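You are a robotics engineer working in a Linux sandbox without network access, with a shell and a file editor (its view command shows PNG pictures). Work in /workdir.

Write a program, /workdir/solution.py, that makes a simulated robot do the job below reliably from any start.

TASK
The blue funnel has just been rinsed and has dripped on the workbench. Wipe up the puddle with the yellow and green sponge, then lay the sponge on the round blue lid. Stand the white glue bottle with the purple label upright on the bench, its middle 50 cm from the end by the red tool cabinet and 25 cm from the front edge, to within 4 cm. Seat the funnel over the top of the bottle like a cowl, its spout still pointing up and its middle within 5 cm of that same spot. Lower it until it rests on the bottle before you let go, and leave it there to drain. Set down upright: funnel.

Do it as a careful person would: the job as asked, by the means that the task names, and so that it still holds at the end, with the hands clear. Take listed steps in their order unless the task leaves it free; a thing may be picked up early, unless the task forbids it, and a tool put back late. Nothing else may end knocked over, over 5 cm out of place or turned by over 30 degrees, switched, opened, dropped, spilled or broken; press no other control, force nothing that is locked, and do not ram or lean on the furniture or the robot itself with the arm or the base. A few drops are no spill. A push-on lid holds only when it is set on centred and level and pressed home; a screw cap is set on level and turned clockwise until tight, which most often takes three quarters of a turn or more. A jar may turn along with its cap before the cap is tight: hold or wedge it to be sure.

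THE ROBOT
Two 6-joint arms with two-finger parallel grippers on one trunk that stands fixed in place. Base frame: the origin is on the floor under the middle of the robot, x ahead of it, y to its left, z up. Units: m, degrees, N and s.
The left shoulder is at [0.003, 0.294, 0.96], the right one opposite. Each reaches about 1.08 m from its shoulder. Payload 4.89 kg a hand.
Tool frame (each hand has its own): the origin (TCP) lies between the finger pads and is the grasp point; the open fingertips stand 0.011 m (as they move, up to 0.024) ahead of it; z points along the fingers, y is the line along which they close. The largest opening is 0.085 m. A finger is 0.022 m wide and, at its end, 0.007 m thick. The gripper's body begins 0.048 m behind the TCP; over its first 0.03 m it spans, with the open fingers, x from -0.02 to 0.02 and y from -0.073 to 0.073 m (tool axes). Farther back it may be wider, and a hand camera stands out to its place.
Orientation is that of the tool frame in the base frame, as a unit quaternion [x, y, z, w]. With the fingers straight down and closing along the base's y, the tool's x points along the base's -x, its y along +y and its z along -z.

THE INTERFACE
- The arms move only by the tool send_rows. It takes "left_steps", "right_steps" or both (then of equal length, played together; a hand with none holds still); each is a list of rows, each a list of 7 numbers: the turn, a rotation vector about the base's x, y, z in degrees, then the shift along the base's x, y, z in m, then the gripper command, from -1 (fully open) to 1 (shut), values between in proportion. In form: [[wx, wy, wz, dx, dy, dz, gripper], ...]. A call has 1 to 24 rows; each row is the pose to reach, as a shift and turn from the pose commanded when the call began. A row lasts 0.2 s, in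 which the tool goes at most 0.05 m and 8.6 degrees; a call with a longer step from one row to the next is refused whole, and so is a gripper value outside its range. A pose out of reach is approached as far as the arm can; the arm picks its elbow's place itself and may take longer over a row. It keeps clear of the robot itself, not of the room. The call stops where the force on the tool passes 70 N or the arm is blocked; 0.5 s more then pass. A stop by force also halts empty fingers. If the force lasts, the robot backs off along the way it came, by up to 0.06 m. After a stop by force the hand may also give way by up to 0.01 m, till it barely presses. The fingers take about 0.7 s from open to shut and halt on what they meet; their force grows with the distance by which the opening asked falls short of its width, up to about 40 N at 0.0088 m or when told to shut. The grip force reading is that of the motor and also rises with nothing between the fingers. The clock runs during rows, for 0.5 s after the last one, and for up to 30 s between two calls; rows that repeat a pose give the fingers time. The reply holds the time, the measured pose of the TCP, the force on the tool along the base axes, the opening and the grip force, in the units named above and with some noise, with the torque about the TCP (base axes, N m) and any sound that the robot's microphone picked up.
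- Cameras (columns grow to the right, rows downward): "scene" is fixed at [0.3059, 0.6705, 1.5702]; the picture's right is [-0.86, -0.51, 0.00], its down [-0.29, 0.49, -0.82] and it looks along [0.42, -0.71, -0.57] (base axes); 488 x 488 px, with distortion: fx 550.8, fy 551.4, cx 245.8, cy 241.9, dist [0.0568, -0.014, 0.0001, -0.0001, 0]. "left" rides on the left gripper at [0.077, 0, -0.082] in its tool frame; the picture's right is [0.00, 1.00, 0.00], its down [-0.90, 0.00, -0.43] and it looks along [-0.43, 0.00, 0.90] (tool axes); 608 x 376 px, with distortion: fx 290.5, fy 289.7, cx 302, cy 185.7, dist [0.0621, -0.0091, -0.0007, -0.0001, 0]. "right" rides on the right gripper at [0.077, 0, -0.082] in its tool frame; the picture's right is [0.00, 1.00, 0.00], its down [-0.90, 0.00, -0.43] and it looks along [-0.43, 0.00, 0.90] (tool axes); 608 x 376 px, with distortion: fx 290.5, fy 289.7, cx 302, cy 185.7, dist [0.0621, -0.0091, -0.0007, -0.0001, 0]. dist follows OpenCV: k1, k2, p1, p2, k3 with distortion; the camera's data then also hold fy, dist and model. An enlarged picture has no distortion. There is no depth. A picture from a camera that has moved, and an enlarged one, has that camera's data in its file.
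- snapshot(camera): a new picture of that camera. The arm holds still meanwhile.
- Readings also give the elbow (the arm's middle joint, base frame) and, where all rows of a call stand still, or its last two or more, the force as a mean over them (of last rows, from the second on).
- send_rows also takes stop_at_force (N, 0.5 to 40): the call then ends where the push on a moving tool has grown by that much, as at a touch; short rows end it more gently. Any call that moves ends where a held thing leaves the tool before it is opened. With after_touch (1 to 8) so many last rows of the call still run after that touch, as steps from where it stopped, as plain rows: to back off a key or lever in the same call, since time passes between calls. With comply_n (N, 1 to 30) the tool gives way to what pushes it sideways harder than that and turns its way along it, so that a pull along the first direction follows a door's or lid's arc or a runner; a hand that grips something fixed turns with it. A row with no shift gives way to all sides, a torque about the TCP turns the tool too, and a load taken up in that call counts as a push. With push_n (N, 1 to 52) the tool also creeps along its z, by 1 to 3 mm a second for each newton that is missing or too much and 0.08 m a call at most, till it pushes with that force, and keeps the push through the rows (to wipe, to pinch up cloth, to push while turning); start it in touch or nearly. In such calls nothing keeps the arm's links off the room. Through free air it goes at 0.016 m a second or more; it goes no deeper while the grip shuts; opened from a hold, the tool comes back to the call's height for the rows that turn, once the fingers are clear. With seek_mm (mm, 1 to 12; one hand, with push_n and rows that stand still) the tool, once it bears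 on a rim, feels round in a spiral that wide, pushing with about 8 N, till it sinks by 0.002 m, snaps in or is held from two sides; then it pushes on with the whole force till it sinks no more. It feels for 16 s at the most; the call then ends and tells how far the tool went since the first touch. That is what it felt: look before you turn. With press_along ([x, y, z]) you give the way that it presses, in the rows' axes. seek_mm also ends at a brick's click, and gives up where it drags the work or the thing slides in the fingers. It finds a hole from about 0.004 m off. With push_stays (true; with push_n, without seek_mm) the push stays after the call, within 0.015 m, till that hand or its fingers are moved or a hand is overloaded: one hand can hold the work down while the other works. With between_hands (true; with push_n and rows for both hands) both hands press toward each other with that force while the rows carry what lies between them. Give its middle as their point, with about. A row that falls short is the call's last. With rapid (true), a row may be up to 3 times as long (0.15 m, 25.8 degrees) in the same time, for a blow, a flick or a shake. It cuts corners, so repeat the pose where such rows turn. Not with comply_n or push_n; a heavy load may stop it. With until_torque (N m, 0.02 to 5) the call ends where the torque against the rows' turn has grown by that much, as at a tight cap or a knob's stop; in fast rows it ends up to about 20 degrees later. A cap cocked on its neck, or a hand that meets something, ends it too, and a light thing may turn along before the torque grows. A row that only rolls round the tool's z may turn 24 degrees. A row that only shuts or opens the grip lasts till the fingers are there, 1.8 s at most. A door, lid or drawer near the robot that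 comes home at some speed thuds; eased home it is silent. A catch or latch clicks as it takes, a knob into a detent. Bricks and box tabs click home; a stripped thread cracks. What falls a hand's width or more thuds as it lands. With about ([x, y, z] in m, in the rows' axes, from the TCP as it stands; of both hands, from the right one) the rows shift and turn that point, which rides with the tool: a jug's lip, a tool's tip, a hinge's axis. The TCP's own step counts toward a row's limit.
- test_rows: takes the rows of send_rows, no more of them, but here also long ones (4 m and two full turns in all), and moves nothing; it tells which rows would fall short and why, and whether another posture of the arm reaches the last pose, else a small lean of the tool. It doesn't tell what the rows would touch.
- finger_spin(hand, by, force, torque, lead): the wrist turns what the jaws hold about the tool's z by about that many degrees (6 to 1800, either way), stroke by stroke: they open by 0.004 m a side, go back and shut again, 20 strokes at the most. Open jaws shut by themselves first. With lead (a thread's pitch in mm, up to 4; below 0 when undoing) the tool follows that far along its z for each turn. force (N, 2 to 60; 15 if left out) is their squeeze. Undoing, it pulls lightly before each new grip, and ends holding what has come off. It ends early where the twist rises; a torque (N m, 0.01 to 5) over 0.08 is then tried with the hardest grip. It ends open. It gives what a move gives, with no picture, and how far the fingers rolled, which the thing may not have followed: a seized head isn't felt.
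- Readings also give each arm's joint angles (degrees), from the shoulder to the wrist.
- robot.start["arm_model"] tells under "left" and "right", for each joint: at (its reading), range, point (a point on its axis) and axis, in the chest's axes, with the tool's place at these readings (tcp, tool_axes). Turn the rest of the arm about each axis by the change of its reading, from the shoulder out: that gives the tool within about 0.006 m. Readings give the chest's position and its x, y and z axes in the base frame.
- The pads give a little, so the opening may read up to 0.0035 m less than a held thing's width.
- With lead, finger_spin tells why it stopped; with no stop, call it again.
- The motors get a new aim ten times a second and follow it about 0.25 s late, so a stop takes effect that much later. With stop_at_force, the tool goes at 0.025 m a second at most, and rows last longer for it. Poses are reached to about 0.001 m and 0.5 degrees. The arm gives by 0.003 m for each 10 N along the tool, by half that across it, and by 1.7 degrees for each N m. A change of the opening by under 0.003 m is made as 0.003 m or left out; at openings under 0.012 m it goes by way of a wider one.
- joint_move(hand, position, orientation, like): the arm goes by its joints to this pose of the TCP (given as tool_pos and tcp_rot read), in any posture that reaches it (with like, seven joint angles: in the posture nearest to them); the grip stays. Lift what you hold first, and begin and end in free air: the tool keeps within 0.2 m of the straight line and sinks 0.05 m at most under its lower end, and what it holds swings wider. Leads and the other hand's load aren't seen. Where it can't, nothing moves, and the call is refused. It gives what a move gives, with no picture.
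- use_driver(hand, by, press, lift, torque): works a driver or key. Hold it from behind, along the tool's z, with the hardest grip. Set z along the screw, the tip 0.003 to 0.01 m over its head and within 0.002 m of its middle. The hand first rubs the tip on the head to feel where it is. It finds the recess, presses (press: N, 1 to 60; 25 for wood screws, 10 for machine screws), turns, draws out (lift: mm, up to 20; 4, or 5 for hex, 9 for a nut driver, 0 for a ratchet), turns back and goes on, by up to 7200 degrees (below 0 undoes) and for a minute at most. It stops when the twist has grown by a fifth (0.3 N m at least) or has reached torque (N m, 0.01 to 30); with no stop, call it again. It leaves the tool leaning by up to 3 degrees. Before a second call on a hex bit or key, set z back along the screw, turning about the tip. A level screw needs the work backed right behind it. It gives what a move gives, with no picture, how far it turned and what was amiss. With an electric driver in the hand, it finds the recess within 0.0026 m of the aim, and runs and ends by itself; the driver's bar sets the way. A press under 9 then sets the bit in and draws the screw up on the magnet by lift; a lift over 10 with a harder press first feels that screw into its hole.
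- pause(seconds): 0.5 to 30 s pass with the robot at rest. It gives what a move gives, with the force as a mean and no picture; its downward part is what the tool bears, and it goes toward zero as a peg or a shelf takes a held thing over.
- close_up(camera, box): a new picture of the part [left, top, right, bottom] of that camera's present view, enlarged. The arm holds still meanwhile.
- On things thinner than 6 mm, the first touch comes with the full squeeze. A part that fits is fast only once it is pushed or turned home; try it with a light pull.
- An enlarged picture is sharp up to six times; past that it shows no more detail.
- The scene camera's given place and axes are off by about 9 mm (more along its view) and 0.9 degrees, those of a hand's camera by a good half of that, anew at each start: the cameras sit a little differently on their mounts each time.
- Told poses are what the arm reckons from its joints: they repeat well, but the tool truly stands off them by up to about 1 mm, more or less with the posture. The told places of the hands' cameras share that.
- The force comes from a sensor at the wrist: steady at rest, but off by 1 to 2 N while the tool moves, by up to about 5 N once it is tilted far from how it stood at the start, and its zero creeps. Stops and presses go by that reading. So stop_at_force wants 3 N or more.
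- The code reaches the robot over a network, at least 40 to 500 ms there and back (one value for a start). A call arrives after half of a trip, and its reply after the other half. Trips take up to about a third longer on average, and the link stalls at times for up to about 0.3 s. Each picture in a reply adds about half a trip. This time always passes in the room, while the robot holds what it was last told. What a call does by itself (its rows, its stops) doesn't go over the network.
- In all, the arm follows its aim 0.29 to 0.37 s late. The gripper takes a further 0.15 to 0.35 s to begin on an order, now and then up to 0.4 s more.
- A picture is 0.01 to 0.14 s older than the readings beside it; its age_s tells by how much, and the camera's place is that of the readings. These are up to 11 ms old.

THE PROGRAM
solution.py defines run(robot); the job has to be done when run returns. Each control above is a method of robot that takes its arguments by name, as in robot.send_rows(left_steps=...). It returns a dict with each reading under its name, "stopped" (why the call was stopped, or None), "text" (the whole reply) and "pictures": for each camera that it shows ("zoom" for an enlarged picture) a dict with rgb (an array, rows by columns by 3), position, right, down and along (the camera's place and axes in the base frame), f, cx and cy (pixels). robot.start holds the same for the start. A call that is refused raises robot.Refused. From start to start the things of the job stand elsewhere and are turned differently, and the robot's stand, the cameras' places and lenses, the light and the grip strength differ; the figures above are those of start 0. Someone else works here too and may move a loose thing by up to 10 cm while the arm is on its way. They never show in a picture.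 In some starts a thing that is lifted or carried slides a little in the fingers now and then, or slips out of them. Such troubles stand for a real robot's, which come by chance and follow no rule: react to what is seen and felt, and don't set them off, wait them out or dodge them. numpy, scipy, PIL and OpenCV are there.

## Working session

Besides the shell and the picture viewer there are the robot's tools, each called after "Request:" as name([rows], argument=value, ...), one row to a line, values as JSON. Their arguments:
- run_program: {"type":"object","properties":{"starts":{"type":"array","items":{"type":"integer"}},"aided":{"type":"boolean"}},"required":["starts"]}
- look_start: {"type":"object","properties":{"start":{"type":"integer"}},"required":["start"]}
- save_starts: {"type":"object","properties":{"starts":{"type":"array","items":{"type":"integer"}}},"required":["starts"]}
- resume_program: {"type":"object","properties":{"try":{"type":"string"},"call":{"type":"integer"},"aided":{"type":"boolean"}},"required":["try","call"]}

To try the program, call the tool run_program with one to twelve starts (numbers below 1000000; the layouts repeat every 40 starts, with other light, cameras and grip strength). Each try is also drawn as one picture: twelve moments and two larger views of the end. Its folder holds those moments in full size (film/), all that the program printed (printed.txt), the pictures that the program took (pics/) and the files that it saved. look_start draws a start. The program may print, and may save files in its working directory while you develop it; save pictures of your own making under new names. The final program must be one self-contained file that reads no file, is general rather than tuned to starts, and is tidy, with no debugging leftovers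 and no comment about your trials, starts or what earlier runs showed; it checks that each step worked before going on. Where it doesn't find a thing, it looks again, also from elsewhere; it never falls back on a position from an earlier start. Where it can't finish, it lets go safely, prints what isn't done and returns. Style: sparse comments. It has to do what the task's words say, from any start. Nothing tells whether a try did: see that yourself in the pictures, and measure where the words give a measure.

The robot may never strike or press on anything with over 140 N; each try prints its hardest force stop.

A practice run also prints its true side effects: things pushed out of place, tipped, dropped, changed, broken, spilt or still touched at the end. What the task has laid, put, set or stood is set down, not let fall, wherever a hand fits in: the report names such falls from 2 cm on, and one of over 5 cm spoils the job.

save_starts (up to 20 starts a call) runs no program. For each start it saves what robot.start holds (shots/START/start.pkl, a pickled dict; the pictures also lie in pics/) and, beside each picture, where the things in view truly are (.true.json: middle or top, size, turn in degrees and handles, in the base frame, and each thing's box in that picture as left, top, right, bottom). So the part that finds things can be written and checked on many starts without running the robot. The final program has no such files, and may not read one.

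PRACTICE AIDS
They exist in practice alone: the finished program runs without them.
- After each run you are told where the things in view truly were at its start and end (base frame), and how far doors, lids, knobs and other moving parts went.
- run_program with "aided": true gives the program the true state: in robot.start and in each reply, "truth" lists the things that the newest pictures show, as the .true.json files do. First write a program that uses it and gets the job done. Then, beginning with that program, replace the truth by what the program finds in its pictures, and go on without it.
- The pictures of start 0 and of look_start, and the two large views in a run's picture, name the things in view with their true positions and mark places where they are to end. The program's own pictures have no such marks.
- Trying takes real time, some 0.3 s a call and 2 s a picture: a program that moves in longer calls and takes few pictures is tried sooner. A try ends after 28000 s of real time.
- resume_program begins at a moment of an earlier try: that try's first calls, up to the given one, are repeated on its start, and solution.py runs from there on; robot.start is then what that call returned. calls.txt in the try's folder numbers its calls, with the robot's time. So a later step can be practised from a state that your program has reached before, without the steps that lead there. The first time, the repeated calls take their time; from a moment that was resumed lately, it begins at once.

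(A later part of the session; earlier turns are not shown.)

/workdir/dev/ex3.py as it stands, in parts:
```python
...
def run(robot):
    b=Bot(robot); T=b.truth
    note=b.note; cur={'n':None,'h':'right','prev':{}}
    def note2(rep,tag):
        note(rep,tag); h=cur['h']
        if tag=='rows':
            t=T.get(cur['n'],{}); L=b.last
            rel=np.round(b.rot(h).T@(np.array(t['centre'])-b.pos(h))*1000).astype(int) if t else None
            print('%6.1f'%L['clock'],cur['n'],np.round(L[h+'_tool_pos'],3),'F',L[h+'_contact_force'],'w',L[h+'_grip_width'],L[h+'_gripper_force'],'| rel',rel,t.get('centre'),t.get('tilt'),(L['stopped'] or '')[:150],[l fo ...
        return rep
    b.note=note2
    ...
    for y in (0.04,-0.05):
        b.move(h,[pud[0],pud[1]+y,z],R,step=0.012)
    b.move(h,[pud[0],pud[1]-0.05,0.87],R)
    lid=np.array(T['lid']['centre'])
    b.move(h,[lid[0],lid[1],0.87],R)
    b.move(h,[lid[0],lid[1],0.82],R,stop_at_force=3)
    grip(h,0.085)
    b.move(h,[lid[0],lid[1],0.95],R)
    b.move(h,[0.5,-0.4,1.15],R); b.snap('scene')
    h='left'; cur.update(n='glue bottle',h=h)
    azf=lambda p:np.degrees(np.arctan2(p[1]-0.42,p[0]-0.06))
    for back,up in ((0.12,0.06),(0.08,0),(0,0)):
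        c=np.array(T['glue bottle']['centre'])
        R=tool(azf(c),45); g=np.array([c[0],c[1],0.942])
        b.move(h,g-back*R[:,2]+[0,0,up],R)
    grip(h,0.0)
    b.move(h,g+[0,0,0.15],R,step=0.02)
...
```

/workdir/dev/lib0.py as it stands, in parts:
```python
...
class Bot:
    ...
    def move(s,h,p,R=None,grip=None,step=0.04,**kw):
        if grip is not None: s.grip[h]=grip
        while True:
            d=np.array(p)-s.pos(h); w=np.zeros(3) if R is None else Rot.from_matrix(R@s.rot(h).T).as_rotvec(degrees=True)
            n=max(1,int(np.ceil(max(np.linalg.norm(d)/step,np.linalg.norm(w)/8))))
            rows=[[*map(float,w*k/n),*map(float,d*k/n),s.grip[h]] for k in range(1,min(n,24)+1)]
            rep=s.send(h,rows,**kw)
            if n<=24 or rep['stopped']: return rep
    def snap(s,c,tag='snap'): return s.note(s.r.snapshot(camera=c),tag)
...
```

Request:
run_program(starts=[1,2,3,4,5,6], aided=true)

```text
start 1: the program ran to its end; ended at 72 s after 38 calls; force stops 0; side effects: none; picture: runs/004_start1/film.png
truly, at the start (base frame, m): sponge middle [0.803, -0.09, 0.816]; lid middle [0.64, -0.38, 0.805], turned -90.0 degrees; glue bottle middle [0.569, 0.252, 0.887], turned 44.0 degrees; arms' mounting strip top [0.625, 0.4, 0.8], turned -90.0 degrees; funnel middle [0.627, 0.083, 0.862], turned -61.0 degrees
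truly, at the end (base frame, m): sponge middle [0.641, -0.38, 0.826]; lid middle [0.64, -0.38, 0.805], turned -90.0 degrees; glue bottle middle [0.737, -0.104, 0.887], turned 24.0 degrees; arms' mounting strip top [0.625, 0.4, 0.8], turned -90.0 degrees; funnel middle [0.741, -0.113, 0.952], turned -68.0 degrees
truly, parts that move: steering wheel turns from -35 (shut) to 35 (open) degrees: -0 at the start, -0 to -0 on the way, -0 at the end; throttle trigger slides from 0 (shut) to 12 (open) mm: -0 at the start, -0 to -0 on the way, -0 at the end; front right wheel hub turns from 0 (shut) to 360 (open) degrees: 0 at the start, 0 to 0 on the way, 0 at the end; front outer door latch turns from 0 (shut) to 90 (open) degrees: 0 at the start, 0 to 0 on the way, 0 at the end
 glue bottle [0.569 0.252 0.944] F [1.9, -1.2, 3.2] w 0.0292 25.8 | rel [40 -1 40] [0.569, 0.251, 0.888] 1  []
  38.1 glue bottle [0.569 0.252 1.09 ] F [1.6, -1.5, -2.6] w 0.0292 25.9 | rel [40 -2 39] [0.567, 0.25, 1.034] 2  []
  40.4 glue bottle [0.655 0.076 1.092] F [2.1, -1.4, -2.1] w 0.0292 26.3 | rel [40 -2 39] [0.653, 0.074, 1.036] 2  []
  42.7 glue bottle [ 0.74  -0.1    1.092] F [1.8, -2.1, -1.2] w 0.0292 25.9 | rel [40 -2 40] [0.739, -0.101, 1.036] 2  []
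  44.2 glue bottle [ 0.74 -0.1   0.96] F [1.9, -1.8, -1.6] w 0.0292 25.7 | rel [40 -2 39] [0.738, -0.101, 0.904] 2  []
  45.9 glue bottle [ 0.741 -0.1    0.944] F [1.5, -1.5, -1.4] w 0.0292 25.6 | rel [40 -1 39] [0.739, -0.101, 0.888] 2 stopped in row 1 (left hand): the force on the tool changed by as much as was asked; the commanded pose now lies on the row's line, as far along as th []
  48.2 glue bottle [ 0.74  -0.1    0.945] F [2.2, -1.5, 1.2] w 0.0851 0.1 | rel [40 -5 40] [0.737, -0.104, 0.888] 0  []
  49.7 glue bottle [ 0.684 -0.056  1.044] F [2.0, -2.1, 0.6] w 0.0851 0.0 | rel [ 60  -5 161] [0.737, -0.104, 0.888] 0  []
  51.6 funnel [0.562 0.127 1.069] F [2.1, -1.9, 0.2] w 0.0851 0.1 | rel [ 90  -6 202] [0.627, 0.083, 0.862] 0  []
  52.9 funnel [0.573 0.121 0.955] F [1.8, -1.6, 0.6] w 0.0851 0.0 | rel [ 19  -6 112] [0.627, 0.083, 0.862] 0  []
  54.1 funnel [0.622 0.091 0.898] F [1.5, -1.5, 0.9] w 0.0851 0.0 | rel [20 -4 31] [0.627, 0.083, 0.862] 0  []
  56.4 funnel [0.622 0.091 0.898] F [1.6, -1.7, 1.0] w 0.018 25.9 | rel [19 -6 30] [0.626, 0.082, 0.863] 0  []
  59.1 funnel [0.622 0.092 1.093] F [1.7, -1.8, 0.4] w 0.018 25.6 | rel [20 -5 30] [0.626, 0.083, 1.058] 0  []
  62.0 funnel [ 0.737 -0.104  1.093] F [2.0, -1.3, 0.6] w 0.018 25.3 | rel [19 -5 30] [0.74, -0.113, 1.058] 0  []
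  63.3 funnel [ 0.737 -0.104  1.028] F [2.3, -1.9, 0.7] w 0.018 25.8 | rel [19 -5 30] [0.74, -0.113, 0.993] 0  []
  65.9 funnel [ 0.737 -0.104  0.988] F [2.4, -1.8, 1.2] w 0.018 25.5 | rel [20 -6 31] [0.74, -0.113, 0.952] 0 stopped in row 10 (left hand): the force on the tool changed by as much as was asked; the commanded pose now lies on the row's line, as far along as t []
  67.8 funnel [ 0.737 -0.104  0.988] F [1.8, -2.3, 1.0] w 0.0403 0.0 | rel [19 -5 31] [0.741, -0.113, 0.952] 0  []
  69.2 funnel [ 0.681 -0.061  1.059] F [1.4, -1.9, 1.1] w 0.0403 0.0 | rel [ 19  -4 132] [0.741, -0.113, 0.952] 0  []
  72.2 funnel [0.5 0.3 1.2] F [1.9, -2.0, 0.9] w 0.0403 0.0 | rel [-138 -179  488] [0.741, -0.113, 0.952] 0  []

start 2: the program ran to its end; ended at 85 s after 38 calls; force stops 0; side effects: none; picture: runs/004_start2/film.png
truly, at the start (base frame, m): sponge middle [0.902, -0.178, 0.816]; lid middle [0.69, -0.28, 0.805], turned -90.0 degrees; glue bottle middle [0.787, 0.357, 0.887], turned 64.0 degrees; arms' mounting strip top [0.675, 0.5, 0.8], turned -90.0 degrees; funnel middle [0.665, 0.313, 0.862], turned -99.0 degrees
truly, at the end (base frame, m): sponge middle [0.69, -0.28, 0.826]; lid middle [0.69, -0.28, 0.805], turned -90.0 degrees; glue bottle middle [0.787, -0.003, 0.887], turned 39.0 degrees; arms' mounting strip top [0.675, 0.5, 0.8], turned -90.0 degrees; funnel middle [0.782, -0.011, 0.952], turned -120.0 degrees
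truly, parts that move: steering wheel turns from -35 (shut) to 35 (open) degrees: -0 at the start, -0 to -0 on the way, -0 at the end; transmitter power switch slides from 0 (shut) to 8 (open) mm: 0 at the start, 0 to 0 on the way, 0 at the end; front right wheel hub turns from 0 (shut) to 360 (open) degrees: 0 at the start, 0 to 0 on the way, 0 at the end; front outer door latch turns from 0 (shut) to 90 (open) degrees: 0 at the start, 0 to 0 on the way, 0 at the end; outer battery door turns from 0 (shut) to 90 (open) degrees: 90 at the start, 90 to 90 on the way, 90 at the end
87 0.358 0.944] F [0.8, 0.3, 3.0] w 0.0293 37.8 | rel [40 -1 38] [0.786, 0.357, 0.888] 1  []
  43.4 glue bottle [0.787 0.356 1.09 ] F [0.0, -0.2, -4.2] w 0.0293 37.8 | rel [40 -1 39] [0.786, 0.355, 1.034] 2  []
  46.0 glue bottle [0.788 0.179 1.092] F [0.7, 0.3, -3.7] w 0.0293 38.0 | rel [40 -2 39] [0.787, 0.177, 1.036] 2  []
  48.5 glue bottle [ 0.79  -0.     1.091] F [1.0, 0.2, -3.7] w 0.0293 37.9 | rel [41 -2 39] [0.788, -0.001, 1.035] 2  []
  50.3 glue bottle [ 0.79  -0.     0.961] F [0.7, -0.6, -3.6] w 0.0293 37.6 | rel [40 -1 39] [0.789, -0.001, 0.905] 2  []
  52.3 glue bottle [0.79  0.    0.944] F [0.9, 0.3, -3.0] w 0.0293 38.2 | rel [40 -2 39] [0.788, -0.001, 0.888] 2 stopped in row 1 (left hand): the force on the tool changed by as much as was asked; the commanded pose now lies on the row's line, as far along as th []
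  54.7 glue bottle [ 0.79  -0.     0.944] F [0.9, 0.5, -1.3] w 0.0848 0.0 | rel [41 -4 39] [0.787, -0.003, 0.887] 0  []
  56.4 glue bottle [0.728 0.036 1.044] F [1.0, 0.1, -1.3] w 0.0848 0.0 | rel [ 61  -4 161] [0.787, -0.003, 0.887] 0  []
  59.2 funnel [0.597 0.334 1.069] F [0.9, -0.2, -1.4] w 0.0848 0.1 | rel [ 97 -10 196] [0.665, 0.313, 0.862] 0  []
  60.8 funnel [0.611 0.332 0.954] F [0.4, 0.0, -0.8] w 0.0848 0.2 | rel [ 25 -10 105] [0.665, 0.313, 0.862] 0  []
  62.3 funnel [0.666 0.323 0.898] F [0.5, 0.1, -0.8] w 0.0848 0.0 | rel [ 25 -10  26] [0.665, 0.313, 0.862] 0  []
  65.1 funnel [0.666 0.323 0.898] F [0.1, -0.1, -0.9] w 0.018 38.0 | rel [ 24 -11  25] [0.665, 0.312, 0.863] 0  []
  68.2 funnel [0.667 0.323 1.093] F [1.0, -0.2, -1.6] w 0.018 38.0 | rel [ 24 -10  26] [0.666, 0.313, 1.058] 1  []
  72.9 funnel [ 0.787 -0.002  1.094] F [1.1, 0.1, -1.0] w 0.018 37.6 | rel [ 24 -10  25] [0.782, -0.011, 1.059] 0  []
  74.6 funnel [ 0.787 -0.003  1.027] F [0.8, -0.4, -0.8] w 0.018 37.8 | rel [ 24 -10  26] [0.783, -0.012, 0.992] 0  []
  77.5 funnel [ 0.787 -0.003  0.988] F [0.6, 0.0, -0.9] w 0.018 37.7 | rel [ 25 -10  26] [0.783, -0.012, 0.952] 0 stopped in row 10 (left hand): the force on the tool changed by as much as was asked; the commanded pose now lies on the row's line, as far along as t []
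  80.4 funnel [ 0.787 -0.003  0.987] F [0.7, 0.2, -0.9] w 0.0405 0.0 | rel [25 -9 24] [0.782, -0.011, 0.952] 0  []
  82.0 funnel [0.726 0.032 1.058] F [1.1, -0.3, -2.0] w 0.0405 0.1 | rel [ 25  -8 124] [0.782, -0.011, 0.952] 0  []
  85.0 funnel [0.5 0.3 1.2] F [1.1, 0.0, -1.5] w 0.0405 0.2 | rel [-108 -127  458] [0.782, -0.011, 0.952] 0  []

start 3: the program ran to its end; ended at 69 s after 38 calls; force stops 0; side effects: none; picture: runs/004_start3/film.png
truly, at the start (base frame, m): sponge middle [0.795, -0.009, 0.816]; lid middle [0.64, -0.28, 0.805], turned -90.0 degrees; glue bottle middle [0.741, 0.378, 0.887], turned -131.0 degrees; arms' mounting strip top [0.625, 0.5, 0.8], turned -90.0 degrees; funnel middle [0.694, 0.255, 0.862], turned 175.0 degrees
truly, at the end (base frame, m): sponge middle [0.64, -0.28, 0.826]; lid middle [0.64, -0.28, 0.805], turned -90.0 degrees; glue bottle middle [0.736, -0.004, 0.887], turned -159.0 degrees; arms' mounting strip top [0.625, 0.5, 0.8], turned -90.0 degrees; funnel middle [0.727, 0.0, 0.952], turned 158.0 degrees
truly, parts that move: steering wheel turns from -35 (shut) to 35 (open) degrees: -0 at the start, -0 to -0 on the way, -0 at the end; transmitter power switch slides from 0 (shut) to 8 (open) mm: 0 at the start, 0 to 0 on the way, 0 at the end; throttle trigger slides from 0 (shut) to 12 (open) mm: -0 at the start, -0 to -0 on the way, -0 at the end; front right wheel hub turns from 0 (shut) to 360 (open) degrees: 0 at the start, 0 to 0 on the way, 0 at the end; front outer door latch turns from 0 (shut) to 90 (open) degrees: 0 at the start, 0 to 0 on the way, 0 at the end
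0.378, 0.887] 0  []
  32.9 glue bottle [0.741 0.378 0.944] F [0.5, 1.6, 4.3] w 0.0296 33.9 | rel [40 -2 39] [0.741, 0.377, 0.888] 2  []
  35.1 glue bottle [0.741 0.378 1.091] F [0.2, 1.3, -1.5] w 0.0296 34.2 | rel [39 -2 40] [0.741, 0.376, 1.035] 2  []
  37.4 glue bottle [0.741 0.189 1.092] F [0.4, 0.9, -2.2] w 0.0296 33.9 | rel [40 -2 39] [0.739, 0.187, 1.036] 3  []
  39.7 glue bottle [0.74  0.    1.092] F [0.1, 1.5, -1.9] w 0.0296 33.5 | rel [40 -1 39] [0.739, -0.001, 1.036] 2  []
  41.2 glue bottle [ 0.741 -0.     0.96 ] F [-0.1, 0.9, -1.7] w 0.0296 33.9 | rel [40 -2 38] [0.739, -0.001, 0.905] 2  []
  42.9 glue bottle [0.74  0.    0.944] F [-0.2, 1.1, -1.5] w 0.0296 33.7 | rel [40 -2 39] [0.739, -0.001, 0.888] 2 stopped in row 1 (left hand): the force on the tool changed by as much as was asked; the commanded pose now lies on the row's line, as far along as th []
  44.7 glue bottle [ 0.74  -0.     0.944] F [0.3, 1.3, 0.6] w 0.0853 0.0 | rel [41 -5 39] [0.736, -0.004, 0.887] 0  []
  46.2 glue bottle [0.679 0.037 1.044] F [0.1, 0.8, 0.7] w 0.0853 0.0 | rel [ 62  -6 161] [0.736, -0.004, 0.887] 0  []
  48.3 funnel [0.636 0.272 1.069] F [0.0, 1.4, 0.7] w 0.0853 0.1 | rel [103  -1 189] [0.694, 0.255, 0.862] 0  []
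  49.6 funnel [0.65  0.268 0.955] F [0.4, 1.7, 0.8] w 0.0853 0.0 | rel [33 -1 98] [0.694, 0.255, 0.862] 0  []
  50.7 funnel [0.704 0.254 0.898] F [-0.3, 1.4, 1.6] w 0.0853 0.1 | rel [32 -1 18] [0.694, 0.255, 0.862] 0  []
  53.1 funnel [0.704 0.254 0.897] F [0.4, 0.7, 0.8] w 0.0176 34.1 | rel [31 -2 17] [0.694, 0.255, 0.863] 0  []
  55.8 funnel [0.705 0.254 1.094] F [0.1, 0.6, 0.5] w 0.0176 33.7 | rel [31 -1 18] [0.695, 0.255, 1.059] 1  []
  58.7 funnel [ 0.735 -0.004  1.092] F [-0.3, 0.9, 0.1] w 0.0176 33.5 | rel [32 -2 18] [0.726, 0.0, 1.057] 0  []
  60.0 funnel [ 0.736 -0.004  1.028] F [-0.5, 1.4, 0.4] w 0.0176 34.0 | rel [31 -2 17] [0.727, 0.0, 0.994] 0  []
  62.8 funnel [ 0.737 -0.004  0.987] F [-0.5, 1.4, 1.3] w 0.0176 33.0 | rel [32 -1 18] [0.727, 0.0, 0.952] 0 stopped in row 11 (left hand): the force on the tool changed by as much as was asked; the commanded pose now lies on the row's line, as far along as t []
  64.6 funnel [ 0.737 -0.004  0.987] F [-0.3, 0.9, 0.8] w 0.0404 0.1 | rel [32 -1 17] [0.727, 0.0, 0.952] 0  []
  66.1 funnel [0.676 0.033 1.058] F [-0.5, 0.7, 0.3] w 0.0404 0.1 | rel [ 32  -1 118] [0.727, 0.0, 0.952] 0  []
  68.5 funnel [0.5   0.3   1.199] F [0.5, 0.8, 0.5] w 0.0404 0.0 | rel [ -72 -132  424] [0.727, 0.0, 0.952] 0  []

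start 4: the program ran to its end; ended at 83 s after 38 calls; force stops 0; side effects: none; picture: runs/004_start4/film.png
truly, at the start (base frame, m): sponge middle [0.858, -0.074, 0.816]; lid middle [0.64, -0.38, 0.805], turned -90.0 degrees; glue bottle middle [0.654, 0.285, 0.887], turned 108.0 degrees; arms' mounting strip top [0.625, 0.4, 0.8], turned -90.0 degrees; funnel middle [0.601, 0.064, 0.862], turned -79.0 degrees
truly, at the end (base frame, m): sponge middle [0.641, -0.38, 0.826]; lid middle [0.64, -0.38, 0.805], turned -90.0 degrees; glue bottle middle [0.654, 0.288, 0.887], turned 104.0 degrees; arms' mounting strip top [0.625, 0.4, 0.8], turned -90.0 degrees; funnel middle [0.659, 0.279, 0.952], turned -59.0 degrees
truly, parts that move: steering wheel turns from -35 (shut) to 35 (open) degrees: -0 at the start, -0 to -0 on the way, -0 at the end; transmitter power switch slides from 0 (shut) to 8 (open) mm: 0 at the start, 0 to 0 on the way, 0 at the end; throttle trigger slides from 0 (shut) to 12 (open) mm: -0 at the start, -0 to -0 on the way, -0 at the end; charger start key slides from 0 (shut) to 2 (open) mm: -0 at the start, -0 to -0 on the way, -0 at the end; front right wheel hub turns from 0 (shut) to 360 (open) degrees: 0 at the start, 0 to 0 on the way, 0 at the end; front outer door latch turns from 0 (shut) to 90 (open) degrees: 0 at the start, 0 to 0 on the way, 0 at the end; outer battery door turns from 0 (shut) to 90 (open) degrees: 90 at the start, 90 to 90 on the way, 90 at the end
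w 0.0853 0.1 | rel [39  1 39] [0.654, 0.285, 0.887] 0  []
  42.7 glue bottle [0.654 0.284 0.944] F [-0.3, -0.4, 3.3] w 0.0291 34.7 | rel [40  1 39] [0.654, 0.285, 0.888] 2  []
  44.5 glue bottle [0.654 0.285 1.027] F [-0.5, 0.0, -0.4] w 0.0 18.8 | rel [99  2 98] [0.653, 0.288, 0.888] 0 stopped in row 5 (left hand): the held thing left the tool; the commanded pose is now the measured one []
  47.4 glue bottle [0.697 0.092 1.092] F [-0.7, 0.7, 0.6] w 0.0 18.3 | rel [234 155  55] [0.654, 0.288, 0.887] 0  []
  50.0 glue bottle [ 0.74  -0.101  1.093] F [-0.5, 0.9, 0.3] w 0.0 18.1 | rel [361 256 -71] [0.654, 0.288, 0.887] 0  []
  51.9 glue bottle [ 0.74 -0.1   0.96] F [-0.2, 0.9, 1.6] w 0.0 18.2 | rel [ 267  254 -165] [0.654, 0.288, 0.887] 0  []
  54.0 glue bottle [ 0.74  -0.1    0.929] F [-1.0, 0.6, 1.2] w 0.0 17.8 | rel [ 243  257 -184] [0.654, 0.288, 0.887] 0  []
  56.6 glue bottle [ 0.74  -0.099  0.93 ] F [-0.8, 1.0, 1.3] w 0.0853 0.1 | rel [ 244  257 -185] [0.654, 0.288, 0.887] 0  []
  58.5 glue bottle [ 0.684 -0.056  1.029] F [-0.7, 1.3, 0.3] w 0.0853 0.0 | rel [267 254 -64] [0.654, 0.288, 0.887] 0  []
  60.7 funnel [0.539 0.112 1.069] F [-0.7, 0.7, 0.7] w 0.0853 0.0 | rel [ 92  -6 201] [0.601, 0.064, 0.862] 0  []
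  62.3 funnel [0.552 0.105 0.955] F [-0.8, 1.0, 0.7] w 0.0853 0.0 | rel [ 20  -8 111] [0.601, 0.064, 0.862] 0  []
  64.0 funnel [0.599 0.073 0.898] F [-0.7, 1.3, 0.5] w 0.0853 0.2 | rel [21 -6 30] [0.601, 0.064, 0.862] 0  []
  66.5 funnel [0.599 0.073 0.898] F [-0.8, 1.2, 0.6] w 0.0177 35.2 | rel [20 -6 29] [0.601, 0.064, 0.863] 0  []
  69.5 funnel [0.6   0.074 1.093] F [-1.0, 0.7, -0.2] w 0.0177 34.5 | rel [20 -7 29] [0.601, 0.065, 1.058] 0  []
  72.2 funnel [0.654 0.288 1.093] F [-0.6, 0.0, -0.9] w 0.0177 34.9 | rel [21 -7 30] [0.659, 0.28, 1.057] 1  []
  73.9 funnel [0.654 0.288 1.028] F [-0.7, 0.1, -0.3] w 0.0177 34.5 | rel [21 -7 29] [0.658, 0.28, 0.993] 1  []
  77.0 funnel [0.654 0.287 0.988] F [-0.2, 1.0, 0.2] w 0.0177 34.9 | rel [21 -7 30] [0.659, 0.279, 0.952] 0 stopped in row 11 (left hand): the force on the tool changed by as much as was asked; the commanded pose now lies on the row's line, as far along as t []
  79.0 funnel [0.654 0.287 0.988] F [-0.2, 0.3, -0.3] w 0.04 0.1 | rel [21 -7 30] [0.659, 0.279, 0.952] 0  []
  80.7 funnel [0.585 0.303 1.058] F [-0.2, 0.5, -0.9] w 0.04 0.0 | rel [ 20  -7 130] [0.659, 0.279, 0.952] 0  []
  82.7 funnel [0.5 0.3 1.2] F [-0.5, 0.2, -1.0] w 0.04 0.1 | rel [ 61  13 289] [0.659, 0.279, 0.952] 0  []

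start 5: the program ran to its end; ended at 79 s after 38 calls; force stops 0; side effects: none; picture: runs/004_start5/film.png
truly, at the start (base frame, m): sponge middle [0.873, -0.082, 0.816]; lid middle [0.69, -0.33, 0.805], turned -90.0 degrees; glue bottle middle [0.626, 0.317, 0.887], turned -155.0 degrees; arms' mounting strip top [0.675, 0.45, 0.8], turned -90.0 degrees; funnel middle [0.605, 0.166, 0.862], turned -7.0 degrees
truly, at the end (base frame, m): sponge middle [0.69, -0.329, 0.826]; lid middle [0.69, -0.33, 0.805], turned -90.0 degrees; glue bottle middle [0.786, -0.053, 0.887], turned -177.0 degrees; arms' mounting strip top [0.675, 0.45, 0.8], turned -90.0 degrees; funnel middle [0.796, -0.056, 0.952], turned -15.0 degrees
truly, parts that move: throttle trigger slides from 0 (shut) to 12 (open) mm: -0 at the start, -0 to -0 on the way, -0 at the end; front right wheel hub turns from 0 (shut) to 360 (open) degrees: 0 at the start, 0 to 0 on the way, 0 at the end; front outer door latch turns from 0 (shut) to 90 (open) degrees: 0 at the start, 0 to 0 on the way, 0 at the end; outer battery door turns from 0 (shut) to 90 (open) degrees: 90 at the start, 90 to 90 on the way, 90 at the end
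glue bottle [0.626 0.317 0.943] F [1.3, 1.5, 3.4] w 0.0292 28.6 | rel [39 -2 39] [0.626, 0.316, 0.888] 2  []
  40.8 glue bottle [0.626 0.316 1.091] F [1.0, 1.1, -1.2] w 0.0292 28.5 | rel [40 -2 38] [0.624, 0.315, 1.036] 2  []
  43.5 glue bottle [0.708 0.133 1.092] F [0.6, 0.9, -1.7] w 0.0292 28.9 | rel [39 -2 38] [0.707, 0.132, 1.038] 2  []
  46.1 glue bottle [ 0.79  -0.05   1.091] F [0.2, 1.0, -2.0] w 0.0292 29.0 | rel [40 -2 38] [0.788, -0.051, 1.036] 2  []
  47.8 glue bottle [ 0.79  -0.049  0.961] F [1.2, 0.3, -1.6] w 0.0292 28.7 | rel [39 -1 39] [0.789, -0.05, 0.906] 2  []
  49.9 glue bottle [ 0.79  -0.05   0.943] F [0.8, 0.4, -1.7] w 0.0292 28.4 | rel [40 -2 38] [0.788, -0.051, 0.888] 2 stopped in row 1 (left hand): the force on the tool changed by as much as was asked; the commanded pose now lies on the row's line, as far along as th []
  52.1 glue bottle [ 0.79  -0.05   0.943] F [0.7, 0.7, 0.4] w 0.0851 0.0 | rel [41 -5 39] [0.786, -0.053, 0.887] 0  []
  53.8 glue bottle [ 0.73  -0.011  1.043] F [1.7, -0.4, 0.6] w 0.0851 0.1 | rel [ 62  -5 159] [0.786, -0.053, 0.887] 0  []
  56.3 funnel [0.53  0.197 1.069] F [1.1, -0.8, 0.8] w 0.0851 0.1 | rel [ 90   4 203] [0.605, 0.166, 0.862] 0  []
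  57.8 funnel [0.544 0.191 0.955] F [0.9, 0.2, 0.3] w 0.0851 0.0 | rel [ 19   3 113] [0.605, 0.166, 0.862] 0  []
  59.2 funnel [0.596 0.167 0.897] F [0.9, 0.0, 1.1] w 0.0851 0.1 | rel [19  3 31] [0.605, 0.166, 0.862] 0  []
  61.5 funnel [0.596 0.167 0.897] F [0.7, 0.4, 1.1] w 0.0178 28.9 | rel [18  4 30] [0.605, 0.167, 0.863] 0  []
  64.4 funnel [0.594 0.168 1.094] F [0.9, 0.4, 0.0] w 0.0178 29.3 | rel [19  3 30] [0.603, 0.167, 1.059] 0  []
  67.7 funnel [ 0.787 -0.054  1.092] F [0.6, 0.2, 0.0] w 0.0178 28.5 | rel [18  4 30] [0.796, -0.055, 1.058] 1  []
  69.1 funnel [ 0.786 -0.053  1.029] F [1.0, -0.1, 0.3] w 0.0178 28.3 | rel [19  4 31] [0.795, -0.054, 0.994] 0  []
  72.1 funnel [ 0.786 -0.053  0.987] F [1.5, 0.0, 1.6] w 0.0178 28.5 | rel [18  3 30] [0.795, -0.055, 0.953] 1 stopped in row 11 (left hand): the force on the tool changed by as much as was asked; the commanded pose now lies on the row's line, as far along as t []
  74.0 funnel [ 0.786 -0.053  0.987] F [1.7, 0.5, 0.8] w 0.0403 0.0 | rel [18  3 32] [0.796, -0.056, 0.952] 0  []
  75.5 funnel [ 0.727 -0.014  1.058] F [1.2, 0.7, 0.2] w 0.0403 0.0 | rel [ 17   1 132] [0.796, -0.056, 0.952] 0  []
  78.5 funnel [0.499 0.298 1.2  ] F [1.3, 0.0, 0.0] w 0.0403 0.0 | rel [-134 -134  489] [0.796, -0.056, 0.952] 0  []

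start 6: the program ran to its end; ended at 84 s after 38 calls; force stops 0; side effects: none; picture: runs/004_start6/film.png
truly, at the start (base frame, m): sponge middle [0.901, -0.31, 0.816]; lid middle [0.74, -0.38, 0.805], turned -90.0 degrees; glue bottle middle [0.747, 0.258, 0.887], turned 131.0 degrees; arms' mounting strip top [0.725, 0.4, 0.8], turned -90.0 degrees; funnel middle [0.695, -0.025, 0.862], turned -35.0 degrees
truly, at the end (base frame, m): sponge middle [0.741, -0.38, 0.826]; lid middle [0.74, -0.38, 0.805], turned -90.0 degrees; glue bottle middle [0.842, -0.096, 0.887], turned 110.0 degrees; arms' mounting strip top [0.725, 0.4, 0.8], turned -90.0 degrees; funnel middle [0.851, -0.102, 0.952], turned -34.0 degrees
truly, parts that move: steering wheel turns from -35 (shut) to 35 (open) degrees: -0 at the start, -0 to -0 on the way, -0 at the end; transmitter power switch slides from 0 (shut) to 8 (open) mm: 0 at the start, 0 to 0 on the way, 0 at the end; front right wheel hub turns from 0 (shut) to 360 (open) degrees: 0 at the start, 0 to 0 on the way, 0 at the end; front outer door latch turns from 0 (shut) to 90 (open) degrees: 0 at the start, 0 to 0 on the way, 0 at the end
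44] F [-0.5, -0.7, 3.0] w 0.0291 36.9 | rel [39  2 39] [0.747, 0.259, 0.888] 1  []
  45.5 glue bottle [0.747 0.259 1.091] F [-0.1, -0.7, -2.9] w 0.0291 38.0 | rel [40  2 40] [0.748, 0.261, 1.035] 2  []
  48.1 glue bottle [0.793 0.078 1.092] F [-0.3, 1.1, -3.0] w 0.0291 38.0 | rel [40  2 39] [0.794, 0.08, 1.036] 1  []
  50.7 glue bottle [ 0.84  -0.099  1.092] F [0.3, 1.0, -2.6] w 0.0291 37.5 | rel [39  2 40] [0.841, -0.098, 1.037] 1  []
  52.6 glue bottle [ 0.841 -0.1    0.959] F [0.5, 0.0, -4.1] w 0.0291 37.9 | rel [39  3 40] [0.843, -0.098, 0.903] 2  []
  54.6 glue bottle [ 0.84  -0.1    0.944] F [0.5, 0.5, -3.5] w 0.0291 37.3 | rel [40  2 39] [0.841, -0.098, 0.888] 2 stopped in row 1 (left hand): the force on the tool changed by as much as was asked; the commanded pose now lies on the row's line, as far along as th []
  57.0 glue bottle [ 0.84  -0.1    0.944] F [0.6, 0.2, -1.3] w 0.0848 0.0 | rel [41  5 40] [0.842, -0.096, 0.887] 0  []
  58.9 glue bottle [ 0.781 -0.06   1.044] F [0.4, 0.4, -0.6] w 0.0848 0.1 | rel [ 61   5 161] [0.842, -0.096, 0.887] 0  []
  60.9 funnel [0.63  0.021 1.069] F [0.8, 0.3, -0.4] w 0.0848 0.0 | rel [ 90  -1 202] [0.695, -0.025, 0.862] 0  []
  62.5 funnel [0.64  0.013 0.955] F [0.4, 0.6, -0.8] w 0.0848 0.1 | rel [ 18   0 113] [0.695, -0.025, 0.862] 0  []
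  64.0 funnel [ 0.687 -0.019  0.898] F [0.6, 0.9, -0.5] w 0.0848 0.0 | rel [18  0 33] [0.695, -0.025, 0.862] 0  []
  66.7 funnel [ 0.687 -0.019  0.898] F [0.3, 0.9, -0.7] w 0.0179 37.8 | rel [17  1 32] [0.696, -0.024, 0.863] 0  []
  69.7 funnel [ 0.687 -0.019  1.093] F [0.5, 0.0, -1.5] w 0.0179 37.5 | rel [17  1 32] [0.696, -0.024, 1.058] 0  []
  72.2 funnel [ 0.842 -0.096  1.094] F [0.2, 0.9, -1.7] w 0.0179 37.2 | rel [18  2 32] [0.851, -0.1, 1.059] 0  []
  73.8 funnel [ 0.842 -0.096  1.027] F [0.3, 0.2, -1.1] w 0.0179 38.1 | rel [17  1 32] [0.851, -0.101, 0.992] 0  []
  76.8 funnel [ 0.842 -0.097  0.987] F [0.1, -1.1, 0.6] w 0.0179 38.1 | rel [18  2 32] [0.851, -0.101, 0.952] 0 stopped in row 10 (left hand): the force on the tool changed by as much as was asked; the commanded pose now lies on the row's line, as far along as t []
  78.7 funnel [ 0.842 -0.097  0.988] F [-0.1, 0.0, -0.6] w 0.0403 0.2 | rel [18  1 32] [0.851, -0.102, 0.952] 0  []
  80.3 funnel [ 0.783 -0.057  1.058] F [0.4, 0.1, -0.7] w 0.0403 0.0 | rel [ 18   0 132] [0.851, -0.102, 0.952] 0  []
  83.7 funnel [0.5   0.299 1.2  ] F [0.2, 0.6, -1.2] w 0.0403 0.0 | rel [-186 -144  539] [0.851, -0.102, 0.952] 0  []
```

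```bash
cd /workdir; python3 - <<'E'
s=open('dev/ex3.py').read()
s=s.replace("    note=b.note;","    out=open('trace.txt','w')\n    note=b.note;").replace("if 'sound' in l or 'hear' in l])","if 'sound' in l or 'hear' in l],{n:T[n]['centre'] for n in ('sponge','lid','glue bottle','funnel')},file=out,flush=True)")
s=s.replace("b.move(h,[0.5,-0.4,1.15],R); b.snap('scene')","b.move(h,[0.5,-0.4,1.15],R)")
open('dev/ex3.py','w').write(s)
E
cat dev/lib0.py dev/ex3.py > solution.py
cat > dev/ev.py <<'E'
import sys,glob,re,ast,numpy as np
for d in sorted(glob.glob(f'runs/{sys.argv[1]}_start*'),key=lambda s:int(s.split('start')[1])):
    prev=None; pw=None; prel=None; pn=None
    for i,l in enumerate(open(d+'/trace.txt')):
        D=ast.literal_eval(l[l.rindex('{'):]); w=float(re.search(r' w ([\d.]+) ',l).group(1)); n=l[7:l.index('[')].strip()
        rel=np.array(re.search(r'rel \[(.*?)\]',l).group(1).split(),float)
        held=0.005<w<0.056 and not 0.039<w<0.041
        if 'left the tool' in l: print(d,i,'SLIP',l[:l.index('stopped')], l[l.index('one ['):l.rindex('{')] if 'one [' in l else '')
        if prev:
            for k in D:
                dd=np.linalg.norm(np.array(D[k])-prev[k])
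                if dd>0.012 and not (k==n and (held or pheld)): print(d,i,'MOVED',k,prev[k],D[k],'during',l[:45])
            if held and pheld and n==pn and np.linalg.norm(rel-prel)>(7 if n=='sponge' else 3): print(d,i,'SLID',n,prel,rel,l[:l.rindex('{')][:130])
        prev=D; prel=rel; pheld=held; pn=n
E
```

```text
(no output)
```

Request:
run_program(starts=[7,8,9,10,11,12,13,14,15,16,17,18], aided=true)

```text
start 7: the program ran to its end; ended at 69 s after 37 calls; force stops 0; side effects: none; picture: runs/005_start7/film.png
truly, at the start (base frame, m): sponge middle [0.823, -0.306, 0.816]; lid middle [0.69, -0.38, 0.805], turned -90.0 degrees; glue bottle middle [0.792, 0.261, 0.888], turned 5.0 degrees; arms' mounting strip top [0.675, 0.4, 0.8], turned -90.0 degrees; funnel middle [0.757, 0.054, 0.862], turned 147.0 degrees
truly, at the end (base frame, m): sponge middle [0.69, -0.379, 0.826]; lid middle [0.69, -0.38, 0.805], turned -90.0 degrees; glue bottle middle [0.79, -0.103, 0.887], turned -18.0 degrees; arms' mounting strip top [0.675, 0.4, 0.8], turned -90.0 degrees; funnel middle [0.783, -0.097, 0.952], turned 138.0 degrees
truly, parts that move: steering wheel turns from -35 (shut) to 35 (open) degrees: -0 at the start, -0 to -0 on the way, -0 at the end; transmitter power switch slides from 0 (shut) to 8 (open) mm: 0 at the start, 0 to 0 on the way, 0 at the end; throttle trigger slides from 0 (shut) to 12 (open) mm: -0 at the start, -0 to -0 on the way, -0 at the end; front right wheel hub turns from 0 (shut) to 360 (open) degrees: 0 at the start, 0 to 0 on the way, 0 at the end; front outer door latch turns from 0 (shut) to 90 (open) degrees: 0 at the start, 0 to 0 on the way, 0 at the end

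start 8: the program ran to its end; ended at 72 s after 37 calls; force stops 0; side effects: glue bottle tipped; picture: runs/005_start8/film.png
truly, at the start (base frame, m): sponge middle [0.809, 0.016, 0.816]; lid middle [0.64, -0.28, 0.805], turned -90.0 degrees; glue bottle middle [0.598, 0.364, 0.887], turned -27.0 degrees; arms' mounting strip top [0.625, 0.5, 0.8], turned -90.0 degrees; funnel middle [0.557, 0.121, 0.862], turned 40.0 degrees
truly, at the end (base frame, m): sponge middle [0.64, -0.28, 0.826]; lid middle [0.64, -0.28, 0.805], turned -90.0 degrees; glue bottle middle [0.879, 0.003, 0.821], turned -99.0 degrees; arms' mounting strip top [0.625, 0.5, 0.8], turned -90.0 degrees; funnel middle [0.887, 0.006, 0.902], turned 48.0 degrees
truly, parts that move: steering wheel turns from -35 (shut) to 35 (open) degrees: -0 at the start, -0 to -0 on the way, -0 at the end; transmitter power switch slides from 0 (shut) to 8 (open) mm: 0 at the start, 0 to 0 on the way, 0 at the end; throttle trigger slides from 0 (shut) to 12 (open) mm: -0 at the start, -0 to -0 on the way, -0 at the end; front right wheel hub turns from 0 (shut) to 360 (open) degrees: 0 at the start, 0 to 0 on the way, 0 at the end; front outer door latch turns from 0 (shut) to 90 (open) degrees: 0 at the start, 0 to 0 on the way, 0 at the end; outer battery door turns from 0 (shut) to 90 (open) degrees: 90 at the start, 90 to 90 on the way, 90 at the end

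start 9: the program ran to its end; ended at 76 s after 37 calls; force stops 0; side effects: none; picture: runs/005_start9/film.png
truly, at the start (base frame, m): sponge middle [0.839, -0.114, 0.816]; lid middle [0.64, -0.28, 0.805], turned -90.0 degrees; glue bottle middle [0.693, 0.365, 0.887], turned -8.0 degrees; arms' mounting strip top [0.625, 0.5, 0.8], turned -90.0 degrees; funnel middle [0.714, 0.122, 0.862], turned -82.0 degrees
truly, at the end (base frame, m): sponge middle [0.64, -0.28, 0.826]; lid middle [0.64, -0.28, 0.805], turned -90.0 degrees; glue bottle middle [0.74, 0.0, 0.887], turned -35.0 degrees; arms' mounting strip top [0.625, 0.5, 0.8], turned -90.0 degrees; funnel middle [0.74, -0.01, 0.952], turned -90.0 degrees
truly, parts that move: steering wheel turns from -35 (shut) to 35 (open) degrees: -0 at the start, -0 to -0 on the way, -0 at the end; transmitter power switch slides from 0 (shut) to 8 (open) mm: 0 at the start, 0 to 0 on the way, 0 at the end; throttle trigger slides from 0 (shut) to 12 (open) mm: -0 at the start, -0 to -0 on the way, -0 at the end; front right wheel hub turns from 0 (shut) to 360 (open) degrees: 0 at the start, 0 to 0 on the way, 0 at the end; front outer door latch turns from 0 (shut) to 90 (open) degrees: 0 at the start, 0 to 0 on the way, 0 at the end

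start 10: the program ran to its end; ended at 68 s after 37 calls; force stops 0; side effects: none; picture: runs/005_start10/film.png
truly, at the start (base frame, m): sponge middle [0.822, -0.24, 0.816]; lid middle [0.69, -0.33, 0.805], turned -90.0 degrees; glue bottle middle [0.639, 0.31, 0.887], turned 170.0 degrees; arms' mounting strip top [0.675, 0.45, 0.8], turned -90.0 degrees; funnel middle [0.755, 0.175, 0.862], turned -53.0 degrees
truly, at the end (base frame, m): sponge middle [0.691, -0.33, 0.826]; lid middle [0.69, -0.33, 0.805], turned -90.0 degrees; glue bottle middle [0.79, -0.049, 0.887], turned 148.0 degrees; arms' mounting strip top [0.675, 0.45, 0.8], turned -90.0 degrees; funnel middle [0.794, -0.058, 0.952], turned -69.0 degrees
truly, parts that move: throttle trigger slides from 0 (shut) to 12 (open) mm: -0 at the start, -0 to -0 on the way, -0 at the end; front right wheel hub turns from 0 (shut) to 360 (open) degrees: 0 at the start, 0 to 0 on the way, 0 at the end; front outer door latch turns from 0 (shut) to 90 (open) degrees: 0 at the start, 0 to 0 on the way, 0 at the end; outer battery door turns from 0 (shut) to 90 (open) degrees: 90 at the start, 90 to 90 on the way, 90 at the end

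start 11: the program ran to its end; ended at 76 s after 37 calls; force stops 0; side effects: none; picture: runs/005_start11/film.png
truly, at the start (base frame, m): sponge middle [0.897, -0.148, 0.816]; lid middle [0.74, -0.33, 0.805], turned -90.0 degrees; glue bottle middle [0.736, 0.321, 0.887], turned 54.0 degrees; arms' mounting strip top [0.725, 0.45, 0.8], turned -90.0 degrees; funnel middle [0.795, 0.174, 0.862], turned -97.0 degrees
truly, at the end (base frame, m): sponge middle [0.741, -0.329, 0.826]; lid middle [0.74, -0.33, 0.805], turned -90.0 degrees; glue bottle middle [0.835, -0.052, 0.887], turned 31.0 degrees; arms' mounting strip top [0.725, 0.45, 0.8], turned -90.0 degrees; funnel middle [0.822, 0.173, 0.864], turned -110.0 degrees
truly, parts that move: steering wheel turns from -35 (shut) to 35 (open) degrees: -0 at the start, -0 to -0 on the way, -0 at the end; transmitter power switch slides from 0 (shut) to 8 (open) mm: 0 at the start, 0 to 0 on the way, 0 at the end; front right wheel hub turns from 0 (shut) to 360 (open) degrees: 0 at the start, 0 to 0 on the way, 0 at the end; outer battery door turns from 0 (shut) to 90 (open) degrees: 90 at the start, 90 to 90 on the way, 90 at the end

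start 12: the program ran to its end; ended at 80 s after 37 calls; force stops 0; side effects: none; picture: runs/005_start12/film.png
truly, at the start (base frame, m): sponge middle [0.813, -0.138, 0.816]; lid middle [0.69, -0.33, 0.805], turned -90.0 degrees; glue bottle middle [0.766, 0.316, 0.887], turned -89.0 degrees; arms' mounting strip top [0.675, 0.45, 0.8], turned -90.0 degrees; funnel middle [0.603, 0.242, 0.862], turned 152.0 degrees
truly, at the end (base frame, m): sponge middle [0.691, -0.33, 0.826]; lid middle [0.69, -0.33, 0.805], turned -90.0 degrees; glue bottle middle [0.79, -0.048, 0.887], turned -113.0 degrees; arms' mounting strip top [0.675, 0.45, 0.8], turned -90.0 degrees; funnel middle [0.782, -0.042, 0.952], turned 141.0 degrees
truly, parts that move: steering wheel turns from -35 (shut) to 35 (open) degrees: -0 at the start, -0 to -0 on the way, -0 at the end; front right wheel hub turns from 0 (shut) to 360 (open) degrees: 0 at the start, 0 to 0 on the way, 0 at the end; front outer door latch turns from 0 (shut) to 90 (open) degrees: 0 at the start, 0 to 0 on the way, 0 at the end; outer battery door turns from 0 (shut) to 90 (open) degrees: 90 at the start, 90 to 90 on the way, 90 at the end

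start 13: the program ran to its end; ended at 78 s after 37 calls; force stops 0; side effects: none; picture: runs/005_start13/film.png
truly, at the start (base frame, m): sponge middle [0.866, -0.056, 0.816]; lid middle [0.64, -0.33, 0.805], turned -90.0 degrees; glue bottle middle [0.732, 0.333, 0.887], turned -80.0 degrees; arms' mounting strip top [0.625, 0.45, 0.8], turned -90.0 degrees; funnel middle [0.59, 0.115, 0.862], turned -19.0 degrees
truly, at the end (base frame, m): sponge middle [0.64, -0.33, 0.826]; lid middle [0.64, -0.33, 0.805], turned -90.0 degrees; glue bottle middle [0.74, -0.046, 0.887], turned -108.0 degrees; arms' mounting strip top [0.625, 0.45, 0.8], turned -90.0 degrees; funnel middle [0.75, -0.05, 0.952], turned -21.0 degrees
truly, parts that move: steering wheel turns from -35 (shut) to 35 (open) degrees: -0 at the start, -0 to -0 on the way, -0 at the end; transmitter power switch slides from 0 (shut) to 8 (open) mm: 0 at the start, 0 to 0 on the way, 0 at the end; throttle trigger slides from 0 (shut) to 12 (open) mm: -0 at the start, -0 to -0 on the way, -0 at the end; front right wheel hub turns from 0 (shut) to 360 (open) degrees: 0 at the start, 0 to 0 on the way, 0 at the end; front outer door latch turns from 0 (shut) to 90 (open) degrees: 0 at the start, 0 to 0 on the way, 0 at the end

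start 14: the program ran to its end; ended at 76 s after 37 calls; force stops 0; side effects: none; picture: runs/005_start14/film.png
truly, at the start (base frame, m): sponge middle [0.84, -0.042, 0.816]; lid middle [0.64, -0.28, 0.805], turned -90.0 degrees; glue bottle middle [0.571, 0.364, 0.887], turned 46.0 degrees; arms' mounting strip top [0.625, 0.5, 0.8], turned -90.0 degrees; funnel middle [0.552, 0.092, 0.862], turned -59.0 degrees
truly, at the end (base frame, m): sponge middle [0.639, -0.28, 0.826]; lid middle [0.64, -0.28, 0.805], turned -90.0 degrees; glue bottle middle [0.735, -0.002, 0.887], turned 18.0 degrees; arms' mounting strip top [0.625, 0.5, 0.8], turned -90.0 degrees; funnel middle [0.74, -0.011, 0.952], turned -57.0 degrees
truly, parts that move: steering wheel turns from -35 (shut) to 35 (open) degrees: -0 at the start, -0 to -0 on the way, -0 at the end; transmitter power switch slides from 0 (shut) to 8 (open) mm: 0 at the start, 0 to 0 on the way, 0 at the end; throttle trigger slides from 0 (shut) to 12 (open) mm: -0 at the start, -0 to -0 on the way, -0 at the end; front right wheel hub turns from 0 (shut) to 360 (open) degrees: 0 at the start, 0 to 0 on the way, 0 at the end; front outer door latch turns from 0 (shut) to 90 (open) degrees: 0 at the start, 0 to 0 on the way, 0 at the end; outer battery door turns from 0 (shut) to 90 (open) degrees: 90 at the start, 90 to 90 on the way, 90 at the end

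start 15: the program ran to its end; ended at 74 s after 37 calls; force stops 0; side effects: none; picture: runs/005_start15/film.png
truly, at the start (base frame, m): sponge middle [0.792, -0.114, 0.816]; lid middle [0.64, -0.38, 0.805], turned -90.0 degrees; glue bottle middle [0.639, 0.254, 0.887], turned -161.0 degrees; arms' mounting strip top [0.625, 0.4, 0.8], turned -90.0 degrees; funnel middle [0.644, 0.101, 0.862], turned 61.0 degrees
truly, at the end (base frame, m): sponge middle [0.64, -0.38, 0.826]; lid middle [0.64, -0.38, 0.805], turned -90.0 degrees; glue bottle middle [0.738, -0.104, 0.887], turned 178.0 degrees; arms' mounting strip top [0.625, 0.4, 0.8], turned -90.0 degrees; funnel middle [0.744, -0.096, 0.952], turned 53.0 degrees
truly, parts that move: steering wheel turns from -35 (shut) to 35 (open) degrees: -0 at the start, -0 to -0 on the way, -0 at the end; throttle trigger slides from 0 (shut) to 12 (open) mm: -0 at the start, -0 to -0 on the way, -0 at the end; front right wheel hub turns from 0 (shut) to 360 (open) degrees: 0 at the start, 0 to 0 on the way, 0 at the end; front outer door latch turns from 0 (shut) to 90 (open) degrees: 0 at the start, 0 to 0 on the way, 0 at the end

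start 16: the program ran to its end; ended at 70 s after 37 calls; force stops 0; side effects: none; picture: runs/005_start16/film.png
truly, at the start (base frame, m): sponge middle [0.823, -0.094, 0.816]; lid middle [0.69, -0.33, 0.805], turned -90.0 degrees; glue bottle middle [0.77, 0.318, 0.887], turned 145.0 degrees; arms' mounting strip top [0.675, 0.45, 0.8], turned -90.0 degrees; funnel middle [0.651, 0.071, 0.862], turned 107.0 degrees
truly, at the end (base frame, m): sponge middle [0.69, -0.329, 0.826]; lid middle [0.69, -0.33, 0.805], turned -90.0 degrees; glue bottle middle [0.772, 0.321, 0.888], turned 144.0 degrees; arms' mounting strip top [0.675, 0.45, 0.8], turned -90.0 degrees; funnel middle [0.65, 0.072, 0.862], turned 108.0 degrees
truly, parts that move: front right wheel hub turns from 0 (shut) to 360 (open) degrees: 0 at the start, 0 to 0 on the way, 0 at the end; front outer door latch turns from 0 (shut) to 90 (open) degrees: 0 at the start, 0 to 0 on the way, 0 at the end

start 17: the program ran to its end; ended at 71 s after 37 calls; force stops 0; side effects: none; picture: runs/005_start17/film.png
truly, at the start (base frame, m): sponge middle [0.827, 0.006, 0.816]; lid middle [0.69, -0.28, 0.805], turned -90.0 degrees; glue bottle middle [0.762, 0.384, 0.887], turned -127.0 degrees; arms' mounting strip top [0.675, 0.5, 0.8], turned -90.0 degrees; funnel middle [0.632, 0.241, 0.862], turned -60.0 degrees
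truly, at the end (base frame, m): sponge middle [0.69, -0.279, 0.826]; lid middle [0.69, -0.28, 0.805], turned -90.0 degrees; glue bottle middle [0.763, 0.386, 0.888], turned -121.0 degrees; arms' mounting strip top [0.675, 0.5, 0.8], turned -90.0 degrees; funnel middle [0.766, 0.376, 0.952], turned -73.0 degrees
truly, parts that move: steering wheel turns from -35 (shut) to 35 (open) degrees: -0 at the start, -0 to -0 on the way, -0 at the end; front right wheel hub turns from 0 (shut) to 360 (open) degrees: 0 at the start, 0 to 0 on the way, 0 at the end; front outer door latch turns from 0 (shut) to 90 (open) degrees: 0 at the start, 0 to 0 on the way, 0 at the end

start 18: the program ran to its end; ended at 80 s after 37 calls; force stops 0; side effects: none; picture: runs/005_start18/film.png
truly, at the start (base frame, m): sponge middle [0.819, -0.005, 0.816]; lid middle [0.69, -0.33, 0.805], turned -90.0 degrees; glue bottle middle [0.779, 0.33, 0.887], turned -165.0 degrees; arms' mounting strip top [0.675, 0.45, 0.8], turned -90.0 degrees; funnel middle [0.642, 0.126, 0.862], turned 27.0 degrees
truly, at the end (base frame, m): sponge middle [0.691, -0.33, 0.826]; lid middle [0.69, -0.33, 0.805], turned -90.0 degrees; glue bottle middle [0.788, -0.054, 0.887], turned 169.0 degrees; arms' mounting strip top [0.675, 0.45, 0.8], turned -90.0 degrees; funnel middle [0.798, -0.05, 0.952], turned 21.0 degrees
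truly, parts that move: front right wheel hub turns from 0 (shut) to 360 (open) degrees: 0 at the start, 0 to 0 on the way, 0 at the end; steering wheel turns from -35 (shut) to 35 (open) degrees: -0 at the start, -0 to -0 on the way, -0 at the end; front outer door latch turns from 0 (shut) to 90 (open) degrees: 0 at the start, 0 to 0 on the way, 0 at the end
```

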